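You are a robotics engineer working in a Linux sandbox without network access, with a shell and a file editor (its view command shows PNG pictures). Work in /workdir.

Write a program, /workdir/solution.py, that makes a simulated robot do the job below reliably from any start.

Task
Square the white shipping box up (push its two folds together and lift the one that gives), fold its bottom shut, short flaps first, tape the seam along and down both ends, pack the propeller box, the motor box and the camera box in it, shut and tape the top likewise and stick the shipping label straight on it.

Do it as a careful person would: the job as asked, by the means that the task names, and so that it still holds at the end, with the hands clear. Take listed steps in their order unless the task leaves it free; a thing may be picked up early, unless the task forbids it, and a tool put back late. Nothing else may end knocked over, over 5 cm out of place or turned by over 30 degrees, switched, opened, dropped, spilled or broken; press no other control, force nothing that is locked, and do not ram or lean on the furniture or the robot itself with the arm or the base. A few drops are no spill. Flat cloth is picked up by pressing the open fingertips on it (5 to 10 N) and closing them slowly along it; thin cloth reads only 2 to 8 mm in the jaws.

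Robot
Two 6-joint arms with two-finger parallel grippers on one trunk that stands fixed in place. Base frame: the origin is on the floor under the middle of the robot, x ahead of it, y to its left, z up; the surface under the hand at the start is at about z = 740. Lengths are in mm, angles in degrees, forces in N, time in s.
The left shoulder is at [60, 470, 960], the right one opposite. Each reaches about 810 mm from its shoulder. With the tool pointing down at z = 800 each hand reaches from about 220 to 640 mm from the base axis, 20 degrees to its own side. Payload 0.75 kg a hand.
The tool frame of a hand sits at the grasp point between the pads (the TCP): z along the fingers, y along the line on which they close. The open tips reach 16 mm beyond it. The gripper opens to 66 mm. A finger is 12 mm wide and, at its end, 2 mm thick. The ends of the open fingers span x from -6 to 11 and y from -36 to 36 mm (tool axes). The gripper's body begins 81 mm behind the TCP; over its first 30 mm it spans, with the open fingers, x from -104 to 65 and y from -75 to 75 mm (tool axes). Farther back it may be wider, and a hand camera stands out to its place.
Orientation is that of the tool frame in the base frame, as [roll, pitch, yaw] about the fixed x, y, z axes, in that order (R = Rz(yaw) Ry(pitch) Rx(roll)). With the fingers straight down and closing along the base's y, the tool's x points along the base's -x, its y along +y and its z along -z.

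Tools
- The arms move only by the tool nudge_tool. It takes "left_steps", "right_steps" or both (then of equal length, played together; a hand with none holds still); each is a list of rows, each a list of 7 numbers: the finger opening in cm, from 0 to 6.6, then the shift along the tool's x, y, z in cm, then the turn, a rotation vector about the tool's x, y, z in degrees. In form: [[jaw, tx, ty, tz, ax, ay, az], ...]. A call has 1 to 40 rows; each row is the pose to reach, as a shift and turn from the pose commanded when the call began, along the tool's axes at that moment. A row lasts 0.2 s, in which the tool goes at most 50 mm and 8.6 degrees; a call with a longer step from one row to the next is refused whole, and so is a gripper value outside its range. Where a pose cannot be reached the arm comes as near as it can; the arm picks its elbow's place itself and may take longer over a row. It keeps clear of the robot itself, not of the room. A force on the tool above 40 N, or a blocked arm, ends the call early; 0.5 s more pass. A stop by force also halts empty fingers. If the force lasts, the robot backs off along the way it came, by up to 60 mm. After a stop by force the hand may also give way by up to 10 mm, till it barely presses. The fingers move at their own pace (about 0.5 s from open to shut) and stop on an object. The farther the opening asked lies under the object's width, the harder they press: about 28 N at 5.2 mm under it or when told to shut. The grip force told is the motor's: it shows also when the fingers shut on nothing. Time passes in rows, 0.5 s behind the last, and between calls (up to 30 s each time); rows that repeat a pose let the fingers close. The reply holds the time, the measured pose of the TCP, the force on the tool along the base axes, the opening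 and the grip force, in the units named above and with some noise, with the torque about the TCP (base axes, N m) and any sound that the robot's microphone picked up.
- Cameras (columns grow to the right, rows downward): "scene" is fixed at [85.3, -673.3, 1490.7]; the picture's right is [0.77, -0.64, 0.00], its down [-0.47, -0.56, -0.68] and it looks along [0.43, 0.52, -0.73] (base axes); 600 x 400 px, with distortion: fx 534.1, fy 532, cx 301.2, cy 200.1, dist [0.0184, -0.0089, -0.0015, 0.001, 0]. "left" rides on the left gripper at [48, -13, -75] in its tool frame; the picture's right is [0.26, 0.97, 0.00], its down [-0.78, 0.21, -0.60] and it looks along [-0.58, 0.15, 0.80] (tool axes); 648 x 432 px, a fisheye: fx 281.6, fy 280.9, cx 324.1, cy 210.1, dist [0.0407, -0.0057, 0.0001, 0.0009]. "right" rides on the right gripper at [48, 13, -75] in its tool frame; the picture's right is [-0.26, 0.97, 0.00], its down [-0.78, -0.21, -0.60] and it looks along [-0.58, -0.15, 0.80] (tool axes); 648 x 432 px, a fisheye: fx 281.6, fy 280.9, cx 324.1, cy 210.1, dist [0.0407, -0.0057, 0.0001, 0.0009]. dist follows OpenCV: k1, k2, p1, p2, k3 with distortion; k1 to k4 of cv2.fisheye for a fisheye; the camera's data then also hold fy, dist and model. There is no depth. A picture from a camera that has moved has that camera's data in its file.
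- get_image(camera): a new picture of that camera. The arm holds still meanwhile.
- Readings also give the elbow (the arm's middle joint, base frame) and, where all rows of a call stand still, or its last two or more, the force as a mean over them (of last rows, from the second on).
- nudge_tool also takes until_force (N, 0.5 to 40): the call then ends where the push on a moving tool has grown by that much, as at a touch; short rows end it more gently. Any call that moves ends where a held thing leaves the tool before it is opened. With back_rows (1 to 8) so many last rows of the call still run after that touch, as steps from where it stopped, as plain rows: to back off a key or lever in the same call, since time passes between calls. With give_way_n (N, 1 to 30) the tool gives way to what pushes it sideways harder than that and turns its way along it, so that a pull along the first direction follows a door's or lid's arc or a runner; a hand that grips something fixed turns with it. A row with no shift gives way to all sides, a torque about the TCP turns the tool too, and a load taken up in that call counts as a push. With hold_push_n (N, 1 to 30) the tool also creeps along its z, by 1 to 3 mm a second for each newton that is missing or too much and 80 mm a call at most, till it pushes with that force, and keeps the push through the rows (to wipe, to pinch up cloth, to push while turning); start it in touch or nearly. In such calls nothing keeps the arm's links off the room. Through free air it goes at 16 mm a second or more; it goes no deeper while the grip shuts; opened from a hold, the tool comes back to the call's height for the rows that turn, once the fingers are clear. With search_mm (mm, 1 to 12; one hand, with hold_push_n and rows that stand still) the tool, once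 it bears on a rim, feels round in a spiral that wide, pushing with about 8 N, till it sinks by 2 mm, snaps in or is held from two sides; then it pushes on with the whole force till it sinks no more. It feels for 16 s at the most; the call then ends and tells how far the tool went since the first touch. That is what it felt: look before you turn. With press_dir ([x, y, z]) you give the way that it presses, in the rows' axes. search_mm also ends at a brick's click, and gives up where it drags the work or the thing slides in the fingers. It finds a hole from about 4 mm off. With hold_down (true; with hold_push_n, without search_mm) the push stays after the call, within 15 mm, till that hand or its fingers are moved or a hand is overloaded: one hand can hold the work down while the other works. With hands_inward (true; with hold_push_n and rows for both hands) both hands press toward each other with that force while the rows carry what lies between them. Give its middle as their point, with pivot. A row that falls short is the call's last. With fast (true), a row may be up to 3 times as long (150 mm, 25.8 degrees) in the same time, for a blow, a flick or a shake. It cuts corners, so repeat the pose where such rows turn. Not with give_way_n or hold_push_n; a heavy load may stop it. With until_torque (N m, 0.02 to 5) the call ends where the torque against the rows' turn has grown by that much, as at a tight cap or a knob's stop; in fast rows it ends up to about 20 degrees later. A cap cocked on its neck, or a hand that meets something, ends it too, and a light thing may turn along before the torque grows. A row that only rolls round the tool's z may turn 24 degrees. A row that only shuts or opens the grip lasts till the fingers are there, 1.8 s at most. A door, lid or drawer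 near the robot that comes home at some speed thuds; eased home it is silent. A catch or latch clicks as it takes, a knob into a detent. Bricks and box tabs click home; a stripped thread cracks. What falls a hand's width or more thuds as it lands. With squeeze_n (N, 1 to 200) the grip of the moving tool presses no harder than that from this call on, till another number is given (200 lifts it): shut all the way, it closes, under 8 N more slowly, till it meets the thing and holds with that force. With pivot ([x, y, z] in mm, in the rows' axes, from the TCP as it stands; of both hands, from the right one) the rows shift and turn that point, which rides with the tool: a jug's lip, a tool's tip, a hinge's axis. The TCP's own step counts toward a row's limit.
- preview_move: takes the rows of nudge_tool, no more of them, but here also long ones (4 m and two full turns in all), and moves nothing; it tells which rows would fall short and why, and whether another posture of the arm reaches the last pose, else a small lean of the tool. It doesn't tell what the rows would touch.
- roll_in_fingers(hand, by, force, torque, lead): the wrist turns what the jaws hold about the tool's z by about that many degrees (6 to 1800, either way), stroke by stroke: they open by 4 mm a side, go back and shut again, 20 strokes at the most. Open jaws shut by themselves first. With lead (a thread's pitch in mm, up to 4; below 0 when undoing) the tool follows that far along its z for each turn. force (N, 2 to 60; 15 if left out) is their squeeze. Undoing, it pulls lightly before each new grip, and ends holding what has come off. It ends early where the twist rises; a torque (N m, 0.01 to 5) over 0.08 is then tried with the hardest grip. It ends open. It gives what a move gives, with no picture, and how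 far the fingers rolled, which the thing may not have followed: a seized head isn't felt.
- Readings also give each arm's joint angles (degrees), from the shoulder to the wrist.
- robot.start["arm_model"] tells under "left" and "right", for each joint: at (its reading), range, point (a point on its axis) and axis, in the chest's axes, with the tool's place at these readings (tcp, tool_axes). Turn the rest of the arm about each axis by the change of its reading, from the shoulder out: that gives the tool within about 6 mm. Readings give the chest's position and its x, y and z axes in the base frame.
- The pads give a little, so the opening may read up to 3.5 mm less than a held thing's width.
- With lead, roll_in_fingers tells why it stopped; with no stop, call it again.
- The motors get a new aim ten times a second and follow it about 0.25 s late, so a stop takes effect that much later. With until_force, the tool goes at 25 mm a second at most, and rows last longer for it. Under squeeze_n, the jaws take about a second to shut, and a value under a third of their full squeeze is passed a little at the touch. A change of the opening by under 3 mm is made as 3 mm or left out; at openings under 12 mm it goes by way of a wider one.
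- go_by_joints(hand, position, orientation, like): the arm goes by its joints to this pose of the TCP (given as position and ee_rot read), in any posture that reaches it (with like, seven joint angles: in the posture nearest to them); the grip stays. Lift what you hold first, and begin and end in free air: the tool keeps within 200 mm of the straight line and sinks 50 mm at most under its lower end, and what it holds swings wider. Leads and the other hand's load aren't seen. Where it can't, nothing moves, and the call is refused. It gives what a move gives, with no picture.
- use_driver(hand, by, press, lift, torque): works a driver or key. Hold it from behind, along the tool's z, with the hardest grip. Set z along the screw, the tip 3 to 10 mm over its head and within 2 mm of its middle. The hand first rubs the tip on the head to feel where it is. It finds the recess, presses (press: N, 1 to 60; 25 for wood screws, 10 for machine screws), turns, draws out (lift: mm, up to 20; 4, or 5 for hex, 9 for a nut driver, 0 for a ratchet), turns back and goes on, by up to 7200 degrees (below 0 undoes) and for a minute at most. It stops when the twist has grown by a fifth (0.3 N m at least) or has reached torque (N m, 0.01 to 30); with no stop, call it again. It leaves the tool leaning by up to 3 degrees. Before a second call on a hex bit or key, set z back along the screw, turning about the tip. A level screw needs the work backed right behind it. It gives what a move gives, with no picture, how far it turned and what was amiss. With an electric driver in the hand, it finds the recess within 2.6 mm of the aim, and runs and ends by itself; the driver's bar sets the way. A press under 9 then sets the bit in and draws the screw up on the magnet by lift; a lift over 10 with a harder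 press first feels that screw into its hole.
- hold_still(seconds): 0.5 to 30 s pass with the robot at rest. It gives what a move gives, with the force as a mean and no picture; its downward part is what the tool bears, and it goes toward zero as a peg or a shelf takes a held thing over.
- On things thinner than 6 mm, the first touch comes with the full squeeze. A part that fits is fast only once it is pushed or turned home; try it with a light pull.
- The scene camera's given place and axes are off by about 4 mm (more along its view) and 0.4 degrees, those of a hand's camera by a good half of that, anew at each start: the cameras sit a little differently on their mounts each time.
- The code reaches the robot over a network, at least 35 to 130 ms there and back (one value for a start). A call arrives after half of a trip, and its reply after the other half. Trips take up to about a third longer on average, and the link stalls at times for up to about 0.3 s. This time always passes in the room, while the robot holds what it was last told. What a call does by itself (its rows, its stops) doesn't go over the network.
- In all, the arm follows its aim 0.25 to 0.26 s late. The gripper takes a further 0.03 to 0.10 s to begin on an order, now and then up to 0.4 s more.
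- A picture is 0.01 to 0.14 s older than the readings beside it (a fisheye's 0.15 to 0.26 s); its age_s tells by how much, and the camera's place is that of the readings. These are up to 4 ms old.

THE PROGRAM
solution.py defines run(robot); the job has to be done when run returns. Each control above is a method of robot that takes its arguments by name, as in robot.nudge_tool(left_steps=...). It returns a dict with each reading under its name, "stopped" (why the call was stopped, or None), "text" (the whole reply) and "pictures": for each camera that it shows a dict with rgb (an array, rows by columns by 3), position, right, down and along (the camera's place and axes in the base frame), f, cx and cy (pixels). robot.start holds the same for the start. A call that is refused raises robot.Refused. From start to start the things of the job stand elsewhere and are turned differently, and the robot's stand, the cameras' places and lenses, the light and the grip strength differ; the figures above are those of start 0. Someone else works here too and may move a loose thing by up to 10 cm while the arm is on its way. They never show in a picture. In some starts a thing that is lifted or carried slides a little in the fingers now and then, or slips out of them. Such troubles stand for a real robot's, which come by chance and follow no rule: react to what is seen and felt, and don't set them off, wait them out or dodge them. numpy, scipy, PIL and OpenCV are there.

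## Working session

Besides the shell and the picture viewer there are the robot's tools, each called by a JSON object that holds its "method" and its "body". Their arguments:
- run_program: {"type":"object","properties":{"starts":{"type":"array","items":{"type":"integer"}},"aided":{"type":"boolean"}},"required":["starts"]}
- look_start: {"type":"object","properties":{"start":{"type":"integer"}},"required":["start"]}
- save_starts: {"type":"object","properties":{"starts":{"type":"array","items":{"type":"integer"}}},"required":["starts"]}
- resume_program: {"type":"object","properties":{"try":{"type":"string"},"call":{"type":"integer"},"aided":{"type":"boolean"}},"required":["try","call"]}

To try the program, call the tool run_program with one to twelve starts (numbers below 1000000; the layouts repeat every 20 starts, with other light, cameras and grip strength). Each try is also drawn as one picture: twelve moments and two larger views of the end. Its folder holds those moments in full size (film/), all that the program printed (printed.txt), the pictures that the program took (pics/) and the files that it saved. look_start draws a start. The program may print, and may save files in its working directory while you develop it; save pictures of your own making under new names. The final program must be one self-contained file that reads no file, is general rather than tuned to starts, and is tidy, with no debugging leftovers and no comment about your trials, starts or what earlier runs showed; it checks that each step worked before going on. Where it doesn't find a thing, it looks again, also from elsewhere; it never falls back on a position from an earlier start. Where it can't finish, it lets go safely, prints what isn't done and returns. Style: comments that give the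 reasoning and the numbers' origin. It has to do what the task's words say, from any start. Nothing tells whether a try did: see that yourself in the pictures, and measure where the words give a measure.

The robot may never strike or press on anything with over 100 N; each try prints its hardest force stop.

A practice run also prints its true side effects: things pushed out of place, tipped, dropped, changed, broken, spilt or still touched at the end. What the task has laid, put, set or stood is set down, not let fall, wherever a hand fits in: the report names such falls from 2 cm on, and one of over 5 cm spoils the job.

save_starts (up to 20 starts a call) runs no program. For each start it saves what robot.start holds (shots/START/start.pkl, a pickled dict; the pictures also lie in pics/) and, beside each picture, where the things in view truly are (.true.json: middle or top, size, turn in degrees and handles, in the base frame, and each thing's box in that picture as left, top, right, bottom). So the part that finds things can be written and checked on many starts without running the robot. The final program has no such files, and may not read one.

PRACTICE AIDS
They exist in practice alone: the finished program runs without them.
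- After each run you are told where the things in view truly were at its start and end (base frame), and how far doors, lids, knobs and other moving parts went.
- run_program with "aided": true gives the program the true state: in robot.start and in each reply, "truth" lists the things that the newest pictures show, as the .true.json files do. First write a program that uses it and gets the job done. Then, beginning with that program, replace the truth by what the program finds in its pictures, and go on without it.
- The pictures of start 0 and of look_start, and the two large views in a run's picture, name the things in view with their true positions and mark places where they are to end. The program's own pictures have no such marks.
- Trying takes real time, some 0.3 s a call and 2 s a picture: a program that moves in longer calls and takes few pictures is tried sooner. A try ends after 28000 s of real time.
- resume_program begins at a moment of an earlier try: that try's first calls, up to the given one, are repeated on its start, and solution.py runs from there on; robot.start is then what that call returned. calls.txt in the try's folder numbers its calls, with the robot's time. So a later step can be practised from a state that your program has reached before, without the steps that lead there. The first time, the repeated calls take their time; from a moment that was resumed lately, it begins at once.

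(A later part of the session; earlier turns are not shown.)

```bash
cd /workdir; cat final/5things.py
```

```text
# ---------------------------------------------------------------------------------------------------------------
# The things of the job. Their sizes were measured in the pictures.


def cuboid(size, centre=(0, 0, 0)):
    return np.array(list(itertools.product((-0.5, 0.5), repeat=3))) * size + centre


class Thing:
    """A rigid thing, on the table (`where` holds x, y and its turn) or in a hand (`slip` is how it has slid there).

    `shapes` are its coloured solids, `own_blocks` the room that it takes, `levels` the heights and colours by which it is
    sought, within `region` and `turns`.
    """

    mass, middle, tip, width, shaded = 0.05, np.zeros(3), np.zeros(3), 0.0, False

    def __init__(self, name):
        self.name, self.holder, self.in_hand, self.met, self.packed = name, None, None, 0.0, False
        # Jaws fix a thing along their own y; it slides across that and turns about it.
        self.where, self.slip = Unknown([60, 60, 30]), Unknown([6, 1.5, 6, 2, 8, 2])

    @property
    def unknowns(self):
        return [self.slip if self.holder else self.where]

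    def frame(self):
        if self.holder:
            return self.holder.pose @ nudged(self.slip.value) @ self.in_hand
        x, y, turn = self.where.value[:3]
        return pose([x, y, self.height], rz(turn))

    def frames(self):
        return [self.frame()] * len(self.shapes)

    def solids(self):
        return [(apply(T, corners), colour) for T, (corners, colour) in zip(self.frames(), self.shapes)]

    def blocks(self):
        return [(self.frame() @ T, half) for T, half in self.own_blocks]

    def own_balls(self):
        return fill(self.own_blocks)

    def ascent(self, grasp):
        """The poses through which it is lifted, relative to where it lies."""
        return [pose(height * Z) for height in (8, 40, 75)]

    def at(self, *where):
        """A copy that stands elsewhere, for planning."""
        twin = copy.copy(self)
        twin.holder, twin.where = None, Unknown(self.where.spread, [*where, *self.where.value[len(where):]])
        return twin

    def become(self, twin):
        self.where.expect(twin.where.value)

    def taken_by(self, arm, in_hand):
        self.holder, self.in_hand, arm.held = arm, in_hand, self
        self.slip.expect(0)

    def set_free(self):
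        T = self.frame()
        self.where.expect([*T[:2, 3], heading(T[:, 0])])
        self.holder.held = self.holder = None


class Ware(Thing):
    """One of the three small boxes.

    Its slot: x, y and turn in the shipping box, the roll that keeps the hand off the near flap, and how far from its
    middle it is held. The hand fits in only with its rail along the box, so the wares lie crosswise; and they keep to
    the middle, where the short flaps do not reach when they are creased.
    """

    region, turns = ((160, 700), (-250, 450)), np.arange(-90, 90, 5)

    def __init__(self, name, size, colour, slot):
        super().__init__(name)
        self.slot = slot
        self.size, self.width, self.height = vec(*size), size[1], TABLE + size[2] / 2
        self.shapes, self.own_blocks = [(cuboid(size), colour)], [block([0, 0, 0], size)]
        self.levels = [(TABLE + size[2] - 8, colour)]


class Gun(Thing):
    """The tape gun as it lies: x from the handle to the head, z across the roll. Its tip is the roller's axis."""

    mass, middle, tip, width = 0.45, vec(22, -3, 0), vec(137.5, -52, 0), 21.0
    height, levels = TABLE + 29, [(TABLE + 50, ORANGE), (TABLE + 40, BLUE)]
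    region, turns = ((250, 680), (-750, -300)), np.arange(-45, 61, 4)
    roll, hub = (np.array([rz(a) @ [r, 0, z] for a in range(0, 360, 10) for z in zs]) + [35, 7, 0] for r, zs in ((54, (-24, 24)), (35.6, (26.2, 26.3))))
    handle = np.vstack([cuboid(size, [-89, -17, 0]) for size in ([127, 21, 26], [123, 11, 36])])
    own_blocks = [block([35, 7, 0], [108, 56, 56], rz(a)) for a in (0, 60, 120)] + [
        block([-89, -17, 0], [127, 22, 36]), block([113, -35, 0], [85, 28, 56], rz(-35)), block([-25, 0, -26], [50, 50, 6])]

    @property
    def shapes(self):
        """A hand that has its camera on the side of the head sees the hub, whose outline is the clearest."""
        return [(self.hub, BLUE)] if self.holder and self.in_hand[0, 0] > 0 else [(self.roll, ORANGE), (self.handle, BLUE)]

    def ascent(self, grasp):
        """A weak grip lets the head sag unless it hangs by 40 degrees or more. That is harmless in the plain grasp, but
        for taping the gun is raised by its handle while the head still rests on the table."""
        if grasp[0, 0] < 0:
            return super().ascent(grasp)
        head = vec(149, 0, -28)
        stages = (3, 0, 0), (16, 0, 0), (29, 0, 0), (42, 0, 2), (46, -10, 12), (52, -50, 40)
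        return [pose(head + [x, 0, z], ry(angle)) @ pose(-head) for angle, x, z in stages]


class Label(Thing):
    """The label on its feeder: x points from its free end, which overhangs by 24 mm, to the end that sticks."""

    mass, height, levels = 0.0, TABLE + 75, [(TABLE + 75, WHITE)]
    region, turns = ((330, 750), (-80, 360)), np.arange(-60, 61, 4)
    shapes, own_blocks = [(cuboid([114, 76, 0.2]), WHITE)], [block([0, 0, 0], [114, 76, 4])]


class Feeder(Thing):
    """It is placed by the label on it."""

    height, shapes, own_blocks = TABLE + 37.5, [], [block([26, 0, 0], [118, 120, 75])]


class Leaflet(Thing):
    """It stands like a roof, with the ridge along y."""

    height, levels = TABLE, [(TABLE + 5, WHITE), (TABLE + 60, WHITE)]
    region, turns = ((560, 920), (-420, 60)), np.arange(-30, 31, 3)
    shapes = [(np.array([[x, y, z] for y in (-210, 210) for x, z in ((-96.5, 0), (96.5, 0), (0, 265))]), WHITE)]
    own_blocks = [block([side * 43.5, 0, 131], [10, 420, 282], ry(-side * 20)) for side in (1, -1)]


LONG, SHORT, CARD, FLAP = 220.0, 150.0, 3.5, 75.0    # inside
LONG_HINGE, SHORT_HINGE = 50.5, 46.5                 # from the walls' middle: the short flaps fold under the long ones
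HINGES = (SHORT_HINGE, SHORT_HINGE, LONG_HINGE, LONG_HINGE)


class Box(Thing):
    """The shipping box. Its y runs along the long walls, its z along the tube, toward the flaps that are worked on.

    `where` also holds the corner angle (0 flat, 90 square), `flaps` the angles (0 upright, 90 shut) of those flaps at
    +y, -y, +x and -x. It lies on the long wall at -x, stands on its open top flaps, or stands on its shut bottom.
    """

    region = (200, 600), (-330, 100)
    shapes = [(part, WHITE) for length, hinge in zip((SHORT, SHORT, LONG, LONG), HINGES) for part in (
        cuboid([CARD, length, 2 * hinge], [CARD / 2, 0, 0]), *[cuboid([CARD, length - 6, FLAP], [0, 0, FLAP / 2])] * 2)]

    def __init__(self):
        super().__init__("shipping box")
        self.where, self.flaps = Unknown([60, 60, 30, 10], [0, 0, 0, 2]), Unknown([3] * 4)
        self.stance = "lying"

    @property
    def unknowns(self):
        return [self.where] if self.stance == "lying" else [self.where, self.flaps]

    @property
    def height(self):
        return TABLE + {"lying": CARD, "on flaps": LONG_HINGE + FLAP, "on bottom": LONG_HINGE + CARD / 2}[self.stance]

    @property
    def turns(self):
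        return np.arange(-45, 46 if self.stance == "lying" else 135, 3)

    @property
    def shaded(self):
        return self.stance != "lying"

    @property
    def levels(self):
        return [(self.height + dz, WHITE) for dz in ((3 + SHORT / 2 * sin(self.corner - 2),) if self.stance == "lying" else (-40, 40))]

    @property
    def corner(self):
        return self.where.value[3]

    def ground(self):
        """On the table, under the middle of the tube or, while it lies, of the wall that it lies on."""
        x, y, turn = self.where.value[:3]
        return pose([x, y, TABLE], rz(turn))

    def frame(self):
        T = shifted(self.ground(), (self.height - TABLE) * Z)
        return T @ pose(R=ry(-90)) @ pose(rz(self.corner) @ (-SHORT / 2 * Y)) if self.stance == "lying" else T

    def rim(self):
        """Level with the hinges of the long flaps; shut, these lie with half their thickness above it."""
        return self.frame() @ pose(LONG_HINGE * Z)

    def frames(self):
        middle, across = self.frame(), rz(self.corner) @ -Y
        walls = [pose(LONG / 2 * Y, rz(self.corner)), pose(-LONG / 2 * Y, rz(self.corner + 180)),
                 pose(SHORT / 2 * across), pose(-SHORT / 2 * across, rz(180))]
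        below = rx(180) @ ry(-90 * (self.stance == "on bottom"))
        return [middle @ wall @ part for wall, hinge, angle in zip(walls, HINGES, self.flaps.value) for part in (
            np.eye(4), pose([CARD / 2, 0, hinge], ry(-angle)), pose([CARD / 2, 0, -hinge], below))]

    def blocks(self):
        return [(T @ pose(corners.mean(axis=0)), np.ptp(corners, axis=0) / 2) for T, (corners, _) in zip(self.frames(), self.shapes)]

    def balls(self):
        return np.vstack([moved(T, balls) for T, balls in zip(self.frames(), PANEL_BALLS)])

    def inner_points(self):
        """Points on the walls, well inside their edges."""
        spots = np.array([(CARD / 2, y, z) for y in np.linspace(-1, 1, 9) for z in np.linspace(-42, 42, 5)])
        return np.vstack([apply(T, spots * [1, length / 2 - 6, 1]) for T, length in zip(self.frames()[::3], (SHORT, SHORT, LONG, LONG))])

    def floor_points(self):
        """Points inside the upright box, level with the tops of the wares."""
        return apply(self.ground(), [(x, y, 36) for x in range(-70, 71, 7) for y in range(-105, 106, 7)])

    def tape_track(self):
        """Points that the tape has to cover on the seam and on each end, with the normals there."""
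        rim = self.rim()
        seam = apply(rim, [(x, y, CARD) for x in (-9, 9) for y in range(-104, 105, 8)]), rim[:3, 2]
        return [seam] + [(apply(rim, [(x, side * (LONG / 2 + CARD), z) for x in (-9, 9) for z in range(-40, -9, 5)]), side * rim[:3, 1]) for side in (1, -1)]

    def footing(self):
        """The corners on which it rests."""
        if self.stance == "lying":
            return apply(self.ground(), cuboid([2 * LONG_HINGE, LONG + SHORT, 0], [0, -SHORT / 2, 0]))
        return np.vstack([apply(T, [[0, -LONG / 2, 0], [0, LONG / 2, 0]]) for T in self.frames()[6::3]])

    def at(self, *where, corner=None, stance=None, flaps=None):
        twin = super().at(*where)
        twin.where.expect([*twin.where.value[:3], twin.corner if corner is None else corner])
        twin.stance = stance or self.stance
        twin.flaps = Unknown(self.flaps.spread, self.flaps.value if flaps is None else flaps)
        return twin

    def become(self, twin):
        super().become(twin)
        self.stance = twin.stance
        self.flaps.expect(twin.flaps.value)


PANEL_BALLS = [fill([block(corners.mean(axis=0), np.ptp(corners, axis=0))]) for corners, _ in Box.shapes]
```

```bash
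cd /workdir; cat final/6acts.py
```

```text
# ---------------------------------------------------------------------------------------------------------------
# Actions. Each gives orders to `bot`, the real one or a rehearsal of it. Its last arguments are the ways in which
# it can be done. Without a target, one that moves the box is rehearsed no farther than its setting out.
# Side +1 is the left hand's, side -1 the right hand's.

# A hand that has nothing to do waits here, high and far out, with its camera toward the work.
REST = {"left": pose([250, 400, 1080], axes_zx(lean(-50, 25), -rz(-50) @ X)),
        "right": pose([270, -470, 1080], axes_zx(lean(50, 25), -rz(50) @ X))}


def both(function, *arguments):
    return {"left": function(1, *arguments), "right": function(-1, *arguments)}


def pick(bot, thing, hand, grasp, skew=0):
    """Takes a thing from the table. `grasp` is the tool's pose in the thing's frame. Jaws set `skew` turn it as they shut."""
    def above(height):
        T = thing.frame() @ grasp
        return {hand: pose(T[:3, 3] + height * Z, rz(skew) @ T[:3, :3])}

    bot.jaws(**{hand: min(OPEN, thing.width + 18 + abs(skew))})
    bot.travel(**{other(hand): REST[other(hand)]})
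    bot.arrive(thing, **above(75))
    for height in (45, 0):
        bot.move(**above(height), step=10)
        bot.settle(hand)
    lifted = [above(0)[hand] @ inv(grasp) @ T @ grasp for T in thing.ascent(grasp)]
    bot.grip(**{hand: 0})
    bot.hold(hand, thing, grasp)
    bot.move(**{hand: lifted}, step=12, turn=4)


def put(bot, thing, hand, grasp, place):
    """Lays the thing down with its frame at `place`. For the last few mm the arm no longer bears its weight."""
    grasp = bot.hold(hand, thing, grasp)
    *low, near, high = (place @ T for T in thing.ascent(grasp))
    bot.travel(**{hand: high @ grasp})
    grasp = bot.hold(hand, thing, grasp)
    bot.move(**{hand: near @ grasp}, step=12)
    bot.settle(hand)
    bot.move(**{hand: [T @ grasp for T in low[::-1]]}, step=10, turn=4)
    bot.release(hand)
    bot.move(**{hand: place @ grasp}, step=3)
    bot.grip(**{hand: min(OPEN, thing.width + 18)})
    bot.move(**{hand: shifted(place @ grasp, 70 * Z)}, step=12)


def slide(bot, box, target, left_way, right_way):
    """Slides the flat box over the table between the fingertips. Each way begins with their place along the fold.

    The left hand, which has far to reach, leans with shut fingers; the right one's stand upright and keep the fold down.
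    """
    def at_fold(side, ground, out, height):
        if side > 0:
            along, slant, azimuth, spin = left_way
            point = [along, LONG / 2 + 3 + 3 * cos(spin) + out, height + 1.5]
            return ground @ tip_at(point, lean(azimuth, slant), -rz(azimuth + spin) @ X, 3.5 + 5.5 * cos(spin))
        along, slant, facing = right_way
        point = [along, -LONG / 2 - SHORT * cos(box.corner) - out, SHORT * sin(max(box.corner - 4, 0)) + height]
        return ground @ tip_at(point, lean(90, slant), -facing * Y, 3.5 - 5.5 * facing)

    start, end = box.ground(), (target or box).ground()
    bot.jaws(left=0, right=OPEN)
    bot.arrive(box, **both(at_fold, start, 10, 50))
    bot.move(**both(at_fold, start, 10, 8), step=10)
    bot.settle(*HANDS, tolerance=1.5)
    bot.move(**both(lambda side: [at_fold(side, start, out, -0.5) for out in (10, 0)]), step=3)
    way = [blend(start, end, s) for s in (0, 0, *np.linspace(0, 1, 7))]
    across = way[5][:3, :3] @ unit([left_way[0] - right_way[0], LONG + SHORT, 0])
    bot.move(**both(lambda side: [at_fold(side, ground, 0, -0.5) for ground in way]), step=8, turn=2,
             push=both(lambda side: -6 * side * across - Z))
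    for ground in way[4::2]:
        bot.sweep(moved(ground @ inv(start), box.balls()))
    bot.move(**both(lambda side: [at_fold(side, end, 8, height) for height in (2, 20)]), step=5)
    bot.move(**both(at_fold, end, 10, 60))


def open_up(bot, box):
    """Pushes the folds together and lifts the right one, which gives, along its arc till the box is square.

    A push above or below a fold's crease keeps the box shut. So each fingertip, 11 mm wide, is pressed on the table and
    leans till its leading corner is at the crease, 3 and 7 mm up. As the left wall rises, the left hand leans out of its way.
    """
    ground = box.ground()

    def left(corner, out=0, height=-1):
        slant = np.interp(corner, [20, 80], [17, 52])
        return ground @ tip_at([0, LONG / 2 + 11 * cos(slant) + 3 * sin(corner) + out, height], lean(-90, slant), Y, 9)

    def right(corner, out=0, height=-1):
        radius, slant = np.interp(corner, [0, 30, 60], [SHORT, SHORT - 2, SHORT - 10]), np.interp(corner, [10, 40], [37, 28])
        y = -LONG / 2 - radius * cos(corner) - CARD * sin(corner) - out
        return ground @ tip_at([0, y, height + 11 * sin(slant) + radius * sin(corner)], lean(90, slant), -Y, -2)

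    def swing(first, last, **how):
        corners = np.linspace(first, last, int((last - first) / 4) + 2)
        bot.move(left=[left(corner) for corner in corners], right=[right(corner) for corner in corners], **how)

    def pushing(force, *down):
        return both(lambda side: -force * side * ground[:3, 1] - down[side < 0] * Z)

    bot.jaws(left=OPEN, right=OPEN)
    bot.arrive(box, left=left(0, 13, 45), right=right(0, 13, 45))
    bot.move(left=left(0, 12, 6), right=right(0, 12, 6), step=10)
    bot.settle(*HANDS, tolerance=1.5)
    bot.move(left=[left(0, 9), left(0)], right=[right(0, 9), right(0)], step=3, push=pushing(0, 5, 3))
    bot.move(left=[left(0)] * 3, right=[right(0)] * 3, push=pushing(21, 5, 3))
    swing(0, 10, push=pushing(21, 5, 0))
    swing(10, 26, push=pushing(12, 3, 0))
    swing(26, 92, wait=10)
    for corner in (10, 50, 92):
        bot.sweep(box.at(corner=corner).balls())
    bot.move(right=[right(corner) for corner in range(88, 20, -4)] + [right(24, 25), right(24, 25, 60)])
    bot.move(left=left(92, 10, 60), step=12)


def stand_up(bot, box, target, facing):
    """Scoops up the upper bottom flap, pinches it, and turns the box bottom up in the air; dragged, it would fall flat."""
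    rise, half = CARD + SHORT * sin(box.corner), LONG_HINGE + FLAP
    far_edge = box.ground() @ pose([half, -SHORT / 2 * cos(box.corner), 0])

    def at_flap(edge, tipped, slant, opening):
        """The lower pad, 28 mm from its end, is at the flap's edge while the box is tipped about `edge`."""
        R = axes_zx(lean(0, slant), -facing * Y)
        return edge @ pose(ry(tipped) @ [-2 * half, 0, rise + 2 * (opening == 0)] - R @ [3.5, facing * opening / 2, -12], R)

    scoop = at_flap(far_edge, 0, 45, OPEN)
    bot.jaws(right=OPEN)
    bot.travel(left=REST["left"])
    bot.arrive(box, right=shifted(scoop, far_edge[:3, :3] @ [-38, 0, 20]))
    bot.settle("right", tolerance=2)
    bot.move(right=[shifted(scoop, far_edge[:3, :3] @ [-10, 0, 0])] + [at_flap(far_edge, a, 45 + a / 3, OPEN) for a in range(0, 26, 3)], step=6)
    bot.jaws(right=0)
    bot.move(right=at_flap(far_edge, 32, 58, 0), wait=3)
    end = target.ground() @ pose([-CARD - SHORT / 2 * sin(box.corner), 0, 0]) if target else far_edge
    way = [(shifted(blend(far_edge, end, s), 25 * Z), 32 + 58 * s) for s in np.linspace(0, bool(target), 8)]
    bot.move(right=[at_flap(edge, a, 90 - a, 0) for edge, a in way], step=10)
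    for edge, a in way[::2]:
        bot.sweep(moved(edge @ pose(R=ry(a)) @ inv(far_edge), box.balls()))
    if target:
        down = shifted(at_flap(end, 90, 0, 0), -Z)
        bot.move(right=down, step=5)
        bot.grip(right=40)
        bot.move(right=shifted(down, 60 * Z))


def carry(bot, box, target, bend, slants):
    """Carries the box by its upright short flaps. By turning them it bends the corners to `bend` on the way, if given."""
    def at_flap(side, rim, corner, lift):
        R = rz(corner - 90)
        return rim @ pose(side * (LONG / 2 * Y + R @ (CARD / 2 * Y)) + (45 + lift) * Z, R @ axes_zx(lean(0, slants[side < 0]), -X))

    start, end = box.rim(), (target or box).rim()
    way = [(blend(start, end, s), box.corner) for s in np.linspace(0, 1, 7)]
    if bend:
        way += [(end, corner) for corner in (*np.linspace(box.corner, bend, 14), *[bend] * 4, *np.linspace(bend, target.corner, 8))]
    bot.jaws(left=40, right=40)
    bot.arrive(box, **both(at_flap, *way[0], 56))
    bot.settle(*HANDS, tolerance=2)
    bot.move(**both(at_flap, *way[0], 0), step=12)
    bot.grip(left=0, right=0)
    bot.move(**both(at_flap, *way[0], 12), step=6)
    bot.move(**both(lambda side: [at_flap(side, rim, corner, 12) for rim, corner in way]), step=20)
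    for rim, corner in way[3::3]:
        bot.sweep(box.at(*rim[:2, 3], heading(rim[:, 0]), corner).balls())
    bot.move(**both(at_flap, *way[-1], -1), step=4)
    bot.grip(left=36, right=36)
    bot.move(**both(at_flap, *way[-1], 56), step=15)


def crease(bot, box, opening, slants):
    """Folds the short flaps in and pinches each against its wall. Bent that far, they spring back to about level."""
    rim = box.rim()

    def astride(side, inward, height):
        """The inner fingertip's place, from the flap's hinge, while the jaws are open."""
        point = [20, side * (LONG / 2 - inward + OPEN / 2), SHORT_HINGE - LONG_HINGE + height]
        return rim @ tip_at(point, lean(0, slants[side < 0]), -X)

    def arc(side):
        return [astride(side, 52 * sin(a) - np.interp(a, [0, 60, 90], [20, 8, 6]), 52 * cos(a) + CARD * sin(a)) for a in np.arange(0, 91, 7.5)]

    inward = (OPEN + opening) / 2 - CARD
    bot.jaws(left=OPEN, right=OPEN)
    bot.arrive(box, **both(astride, -32, 90))
    bot.settle(*HANDS, tolerance=2)
    bot.move(**both(astride, -32, 55))
    bot.move(**both(arc))
    bot.move(**both(astride, inward, -38), step=8)
    bot.grip(left=opening, right=opening)
    bot.move(**both(astride, inward, -38), wait=4)
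    bot.grip(left=OPEN, right=OPEN)
    bot.move(**both(astride, inward, 90), step=15)


def fold(bot, box, swings):
    """Folds both long flaps down at once, so that the pushes cancel. They spring back half way."""
    rim = box.rim()

    def on_flap(side, a, out=0):
        off = np.interp(a, [-35, 0, 60, 90], [11, 8, 6, CARD]) + out
        point = [side * (SHORT / 2 - 60 * sin(a) + off * cos(a)), 0, 60 * cos(a) + off * sin(a)]
        azimuth = 90 + 90 * side + swings[side < 0]
        return rim @ tip_at(point, lean(azimuth, np.interp(a, [-35, 0, 90], [52, 42, 52])), -rz(azimuth) @ X, 0)

    def against(side, a):
        return rim[:3, :3] @ vec(-side * cos(a), 0, -sin(a)) * np.interp(a, [-30, 0, 30, 90], [0, 4, 7, 9])

    first = min(0, *box.flaps.value[2:])
    bot.jaws(left=0, right=0)
    bot.arrive(box, **both(on_flap, first, 24))
    bot.settle(*HANDS, tolerance=2)
    bot.move(**both(on_flap, first, 3))
    for last in (20, 55, 86):
        bot.move(**both(lambda side: [on_flap(side, a) for a in np.linspace(first, last, 7)]), push=both(against, last), wait=3)
        first = last
    bot.move(**both(lambda side: [on_flap(side, a) for a in range(80, 19, -10)] + [on_flap(side, 20, 20)]))


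# The jaws hold the handle next to the roll, near the gun's centre of weight. To reach both ends of the box they have
# to lean toward its head; the plain grasp serves only to move the gun about.
GUN_GRASP, PLAIN_GUN_GRASP = pose([-44, -17, 4], axes_zx(lean(0, 35), X)), pose([-40, -17, 4], axes_zx(-Z, -X))


def tape(bot, box, gun, steepest, swing):
    """Rolls the tape up one end, along the seam and down the other end, while the left hand keeps the flaps shut.

    Tape sticks where the roller presses with some 6 N. The gun is always drawn, never pushed, or it would jam.
    """
    rim = box.rim()

    def roller(y, z, pitch):
        """At pitch 0 the handle points up; with more it leans the way that the gun goes."""
        return rim @ pose([0, y, z], np.column_stack([-Z, -Y, -X]) @ rz(pitch)) @ pose(-gun.tip) @ grasp

    def roller_at():
        return apply(inv(rim) @ bot.pose("right") @ inv(grasp), gun.tip)

    def roll(rows):
        for y, z, pitch, push_y, push_z, step in rows:
            bot.move(right=roller(y, z, pitch), push={"right": rim[:3, :3] @ [0, push_y, push_z]}, step=step, turn=3, wait=int(push_y > 6))

    def on_seam(height):
        return rim @ tip_at([0, 85, height], lean(-90, 38), Y, -2)

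    def beside_seam(height):
        return rim @ tip_at([62, 10, height], lean(180 + swing, 48), rz(swing) @ X, -2)

    def checked_grasp():
        held = bot.hold("right", gun, GUN_GRASP)
        if (np.array(gap(held, GUN_GRASP)) > [12, 13]).any():
            raise Hindered("the tape gun has slid in the fingers")
        return held

    grasp = checked_grasp()
    bot.jaws(left=62)
    bot.arrive(box, left=on_seam(85))
    bot.move(left=on_seam(62))
    bot.settle("left")
    bot.move(left=on_seam(25), step=8, push={"left": -14 * Z})
    bot.jaws(left=40)
    bot.move(left=on_seam(CARD), step=5, push={"left": -20 * Z})
    bot.travel(right=roller(-150, -42, -10))
    grasp = checked_grasp()
    bot.move(right=roller(-150, -42, -10))
    bot.settle("right")
    bot.listen()
    # The roller's axis (y, z), the gun's pitch, the push (y, z) and the length of a row. The end walls are at 113.5.
    # The first one is felt for, and pressed harder until tape is heard to rip off the roll.
    for push in (7, 9, 11):
        roll([(-133, -42, -10, 0, 0, 5), (-121, -42, -10, 7, 0, 4)])
        inside = roller_at()[1] + 4
        roll([(inside, -42, -10, push, 0, 4), (inside, 0, -5, push, 3, 5)])
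        if bot.heard("rip"):
            break
        roll([(-133, 0, -5, 0, 0, 5)])
    else:
        raise Hindered("the tape does not stick")
    roll([(-120, 16, 8, 5, 0, 4), (-110, 16, 15, 2, -2, 4), (-105, 12, 17, 3, -7, 4), (-62, 12, 20, 3, -7, 5)])
    # The tape now holds the flaps, and the left hand clears the seam. It goes on holding the box down.
    bot.move(left=on_seam(30), step=8)
    bot.jaws(left=30)
    bot.move(left=beside_seam(40))
    bot.move(left=beside_seam(CARD), step=8, push={"left": -20 * Z})
    # The gun rocks in the jaws by 4 degrees either way. So the roller rides 5 mm higher on the lid than is read, and
    # once it has dropped over the far edge, which is felt for, it hangs 10 mm lower and farther out.
    roll([(85, 11, 25, 3, -8, 6), (104, 8, steepest, 2, -8, 6)])
    level = roller_at()[2]
    for y in range(108, 144, 4):
        roll([(y, 8, steepest, 0, -8, 2)])
        if roller_at()[2] < level - 5:
            break
    roll([(130, -1, steepest, 0, 0, 3), (121, -2, steepest, -7, 0, 3), (115, -48, steepest, -8, -3, 3)])
    # Drawn away from the box, the tape tightens over the blade and is cut.
    roll([(132, -48, steepest, 0, 0, 5), (130, -20, steepest, 0, 0, 3), (134, 30, 45, 0, 0, 5), (134, 110, 25, 0, 0, 8)])
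    bot.move(left=beside_seam(40), step=12)


def clasp(frame, half, roll, tilt, swing, slant, out=0):
    """Both hands on opposite walls. The left one's open fingers roll the box, the right one's shut fingers are its pivot.

    Shut fingers form a wedge. Unless they meet the wall at 37 degrees or more, their side touches it and twists the box.
    """
    slant = max(slant, np.degrees(np.arcsin(sin(37) / cos(swing))))
    left = tip_at([half + out + 5.5 * abs(sin(tilt)), 0, 0], [-cos(tilt), 0, -sin(tilt)], [-sin(tilt), 0, cos(tilt)])
    return {"left": frame @ pose(R=rx(roll)) @ left, "right": frame @ tip_at([-half - out - 3, 0, 0], lean(swing, slant), -Z)}


def squeezed(bot, clasps, force, **how):
    """Moves through the clasps while the hands press toward each other."""
    across = unit(apply(clasps[-1]["left"], [3.5, 0, 16]) - apply(clasps[-1]["right"], [3.5, 0, 16]))
    bot.move(**{h: [poses[h] for poses in clasps] for h in HANDS}, push=both(lambda side: -side * force * across), **how)


def take_between(bot, box, *hold):
    bot.jaws(left=OPEN, right=0)
    bot.arrive(box, **clasp(*hold, 25))
    bot.settle(*HANDS)
    bot.move(**clasp(*hold), step=5)
    squeezed(bot, [clasp(*hold)] * 3, 15)


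def set_down(bot, frame, *hold):
    lowered = clasp(shifted(frame, -3 * Z), *hold)
    squeezed(bot, [lowered], 15, step=4)
    squeezed(bot, [lowered] * 3, 0)
    bot.move(**clasp(frame, *hold, 25), step=6)


# Here the box turns clear of the table and of the robot's plate, and both arms reach it with level hands.
TURNING_PLACE = pose([315, 15, 995], rz(48))


def flip(bot, box, target, tilt, swing):
    """Turns the box over between the hands, which hold the long walls 86 mm from the shut bottom."""
    half, start = SHORT / 2 + CARD, box.rim() @ pose(-82 * Z)

    def way(frame, roll, tilt, shares):
        """From the table straight up, then over to the turning place."""
        frames = [shifted(blend(frame, TURNING_PLACE, s * s), (s - s * s) * (TURNING_PLACE - frame)[2, 3] * Z) for s in shares]
        for T in frames[::2]:
            bot.sweep(moved(T @ pose(R=rx(roll)) @ inv(start), box.balls()))
        return [clasp(T, half, roll, tilt * (1 - s * s), swing + (-30 - swing) * s, 45 + 15 * s) for T, s in zip(frames, shares)]

    take_between(bot, box, start, half, 0, tilt, swing, 45)
    squeezed(bot, way(start, 0, tilt, np.linspace(0.1, 1, 7)), 15, step=10, turn=4)
    if target:
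        end = target.ground() @ pose(86 * Z)
        squeezed(bot, [clasp(TURNING_PLACE, half, -roll, 0, -30, 60) for roll in range(6, 181, 6)], 15)
        squeezed(bot, way(end, -180, -35, np.linspace(1, 0.12, 7)), 15, step=15, turn=4)
        set_down(bot, end, half, -180, -35, swing, 45)


def shove(bot, box, target, turn, tilt, swing):
    """Carries the box between the hands, by its long walls or (turn 90) by its ends, once its flaps give no hold."""
    # Flared flaps would be in the way of hands at the long walls.
    turn = 90 if box.flaps.value.min() < -10 else turn
    start, end = (b.rim() @ pose(-28 * Z, rz(turn)) for b in (box, target or box))
    hold = (LONG / 2 if turn else SHORT / 2) + CARD, 0, tilt, swing, 45
    take_between(bot, box, start, *hold)
    way = [shifted(blend(start, end, s), 9 * Z) for s in np.linspace(0, 1, 7)]
    squeezed(bot, [clasp(way[0], *hold)], 15, step=5)
    squeezed(bot, [clasp(T, *hold) for T in way], 15, step=15)
    for T in way[2::2]:
        bot.sweep(moved(T @ inv(start), box.balls()))
    set_down(bot, end, *hold)


def flare(bot, box, slants):
    """Bends the long top flaps outward, where they stay at some 30 degrees: between upright ones no hand fits in."""
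    rim = box.rim()

    def astride(side, x, height):
        return rim @ tip_at([side * (x + OPEN / 2), 0, height + 2], lean(-90 * side, slants[side < 0]), side * Y)

    def swing(first, last, force):
        angles = np.linspace(first, last, 6)
        bot.move(**both(lambda side: [astride(side, SHORT / 2 + 55 * sin(a), 55 * cos(a)) for a in angles]),
                 push=both(lambda side: rim[:3, :3] @ vec(side * cos(last), 0, -sin(last)) * force), wait=2)

    bot.jaws(left=OPEN, right=OPEN)
    bot.arrive(box, **both(astride, 60, 98))
    bot.settle(*HANDS, tolerance=2)
    bot.move(**both(astride, 60, 55), step=12)
    bot.move(**both(astride, 72, 55), step=6)
    swing(0, 34, 8)
    swing(34, 68, 8)
    bot.sweep(box.at(flaps=[0, 0, -70, -70]).balls())
    swing(68, 15, 0)
    bot.move(**both(astride, 85, 98))


def ware_grasp(ware, turn, slant=22, off=None):
    """From above, across the ware's width; as given, it is the grasp for packing."""
    point = [ware.slot[4] if off is None else off, 0, ware.size[2] / 2 - 3]
    return pose(R=rz(turn)) @ pose(point, axes_zx(lean(0, slant), -X))


def stow(bot, box, ware):
    """Sets the ware in the left hand down in its slot."""
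    x, y, turn, roll, _ = ware.slot

    def above(height):
        # High up the left arm does not reach the far end, so the ware goes there as it sinks.
        place = [x, np.interp(height, [120, 180], [y, 24]), 2 * CARD + ware.size[2] / 2 + height]
        return box.ground() @ pose(place, rx(-roll) @ rz(turn - 90 * round(heading(grasp[:, 2]) / 90))) @ grasp

    grasp = bot.hold("left", ware, ware_grasp(ware, 0))
    bot.arrive(box, left=above(180))
    grasp = bot.hold("left", ware, grasp)
    bot.move(left=[above(180), above(120), above(100)], step=12)
    bot.settle("left")
    bot.move(left=above(3 + ware.width / 2 * sin(roll)), step=8)
    bot.release("left")
    bot.grip(left=ware.width + 10)
    bot.move(left=[above(120), above(180)], step=15)


def label_grasp(skew, bend):
    """The fingertips are 14 mm in from the free end. They point `skew` off the label's length and `bend` down against it."""
    R = ry(bend) @ rz(skew) @ axes_zx(X, -Y)
    return pose(vec(-43, -0.3 * skew, 0) - R @ [3.5, 0, 16], R)


def peel(bot, label, skew):
    """Pinches the label's free end and peels it off upward. It then hangs 15 degrees below the fingers' line."""
    def at_label(back, *shift):
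        return label.frame() @ shifted(label_grasp(skew, 18), shift) @ pose(-back * Z)

    bot.jaws(left=24)
    bot.travel(right=REST["right"])
    bot.arrive(label, left=at_label(35, 0, 0, 0))
    for back in (25, 0):
        bot.move(left=at_label(back, 0, 0, 0), step=5)
        bot.settle("left")
    bot.grip(left=0)
    bot.move(left=[at_label(0, x, 0, z) for x, z in ((0, 12), (3, 30), (10, 55), (20, 85), (20, 130))], step=4)
    bot.hold("left", label, label_grasp(skew, -15))


LABEL_X = 32.0    # on the lid's half at +x; its edge stays 8 mm from the lid's


def stick(bot, box, label, skew, swing):
    """Sets the label's far end on the lid and lowers the rest about it; the right hand holds it down and rubs it on."""
    lid = box.rim() @ pose([LABEL_X, 0, 5.5], rz(-90))

    def lowered(angle, dip, back=0, up=0):
        """The label's line slopes by `angle` down to its far end, the fingers' line by `dip`."""
        root = pose(vec(57 - 100 * cos(angle) - back, 0, 100 * sin(angle) + up), ry(dip + 15))
        return lid @ root @ pose([43, 0, 0]) @ grasp

    def pressing(x, height):
        return lid @ tip_at([x, 0, height], lean(180 + swing, 25), rz(swing) @ X)

    def press(x):
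        bot.move(right=pressing(x, 15), step=10)
        bot.move(right=pressing(x, -1), step=4, push={"right": -8 * Z})

    grasp = bot.hold("left", label, label_grasp(skew, -15))
    bot.jaws(right=50)
    bot.arrive(box, left=lowered(36, 20, up=40), right=pressing(95, 50))
    # The pinched end is stiff for 24 mm beyond the fingertips. Pressed onto the lid, it is levered against the lower
    # finger and sticks there for good; so the fingers stay flat and stop 11 mm above the lid.
    for angle in (36, 30, 22, 14, 8):
        bot.move(left=lowered(angle, np.interp(angle, [8, 36], [26, 20])), step=4)
        bot.settle("left")
    bot.move(left=lowered(4.5, 26), step=2)
    bot.release("left")
    press(20)
    bot.jaws(left=12)
    bot.move(left=[lowered(4.5, 26, 1)] * 3 + [lowered(2, 31, 3), lowered(2, 31, 52, 1)], step=3)
    bot.move(left=lowered(2, 31, 77, 57))
    for last, x in zip((20, 48, -10, -30), (48, -10, -30, -50)):
        bot.move(right=pressing(last, 15), step=6)
        press(x)
    bot.move(right=[pressing(-50, 15), pressing(0, 70)], step=10)
```

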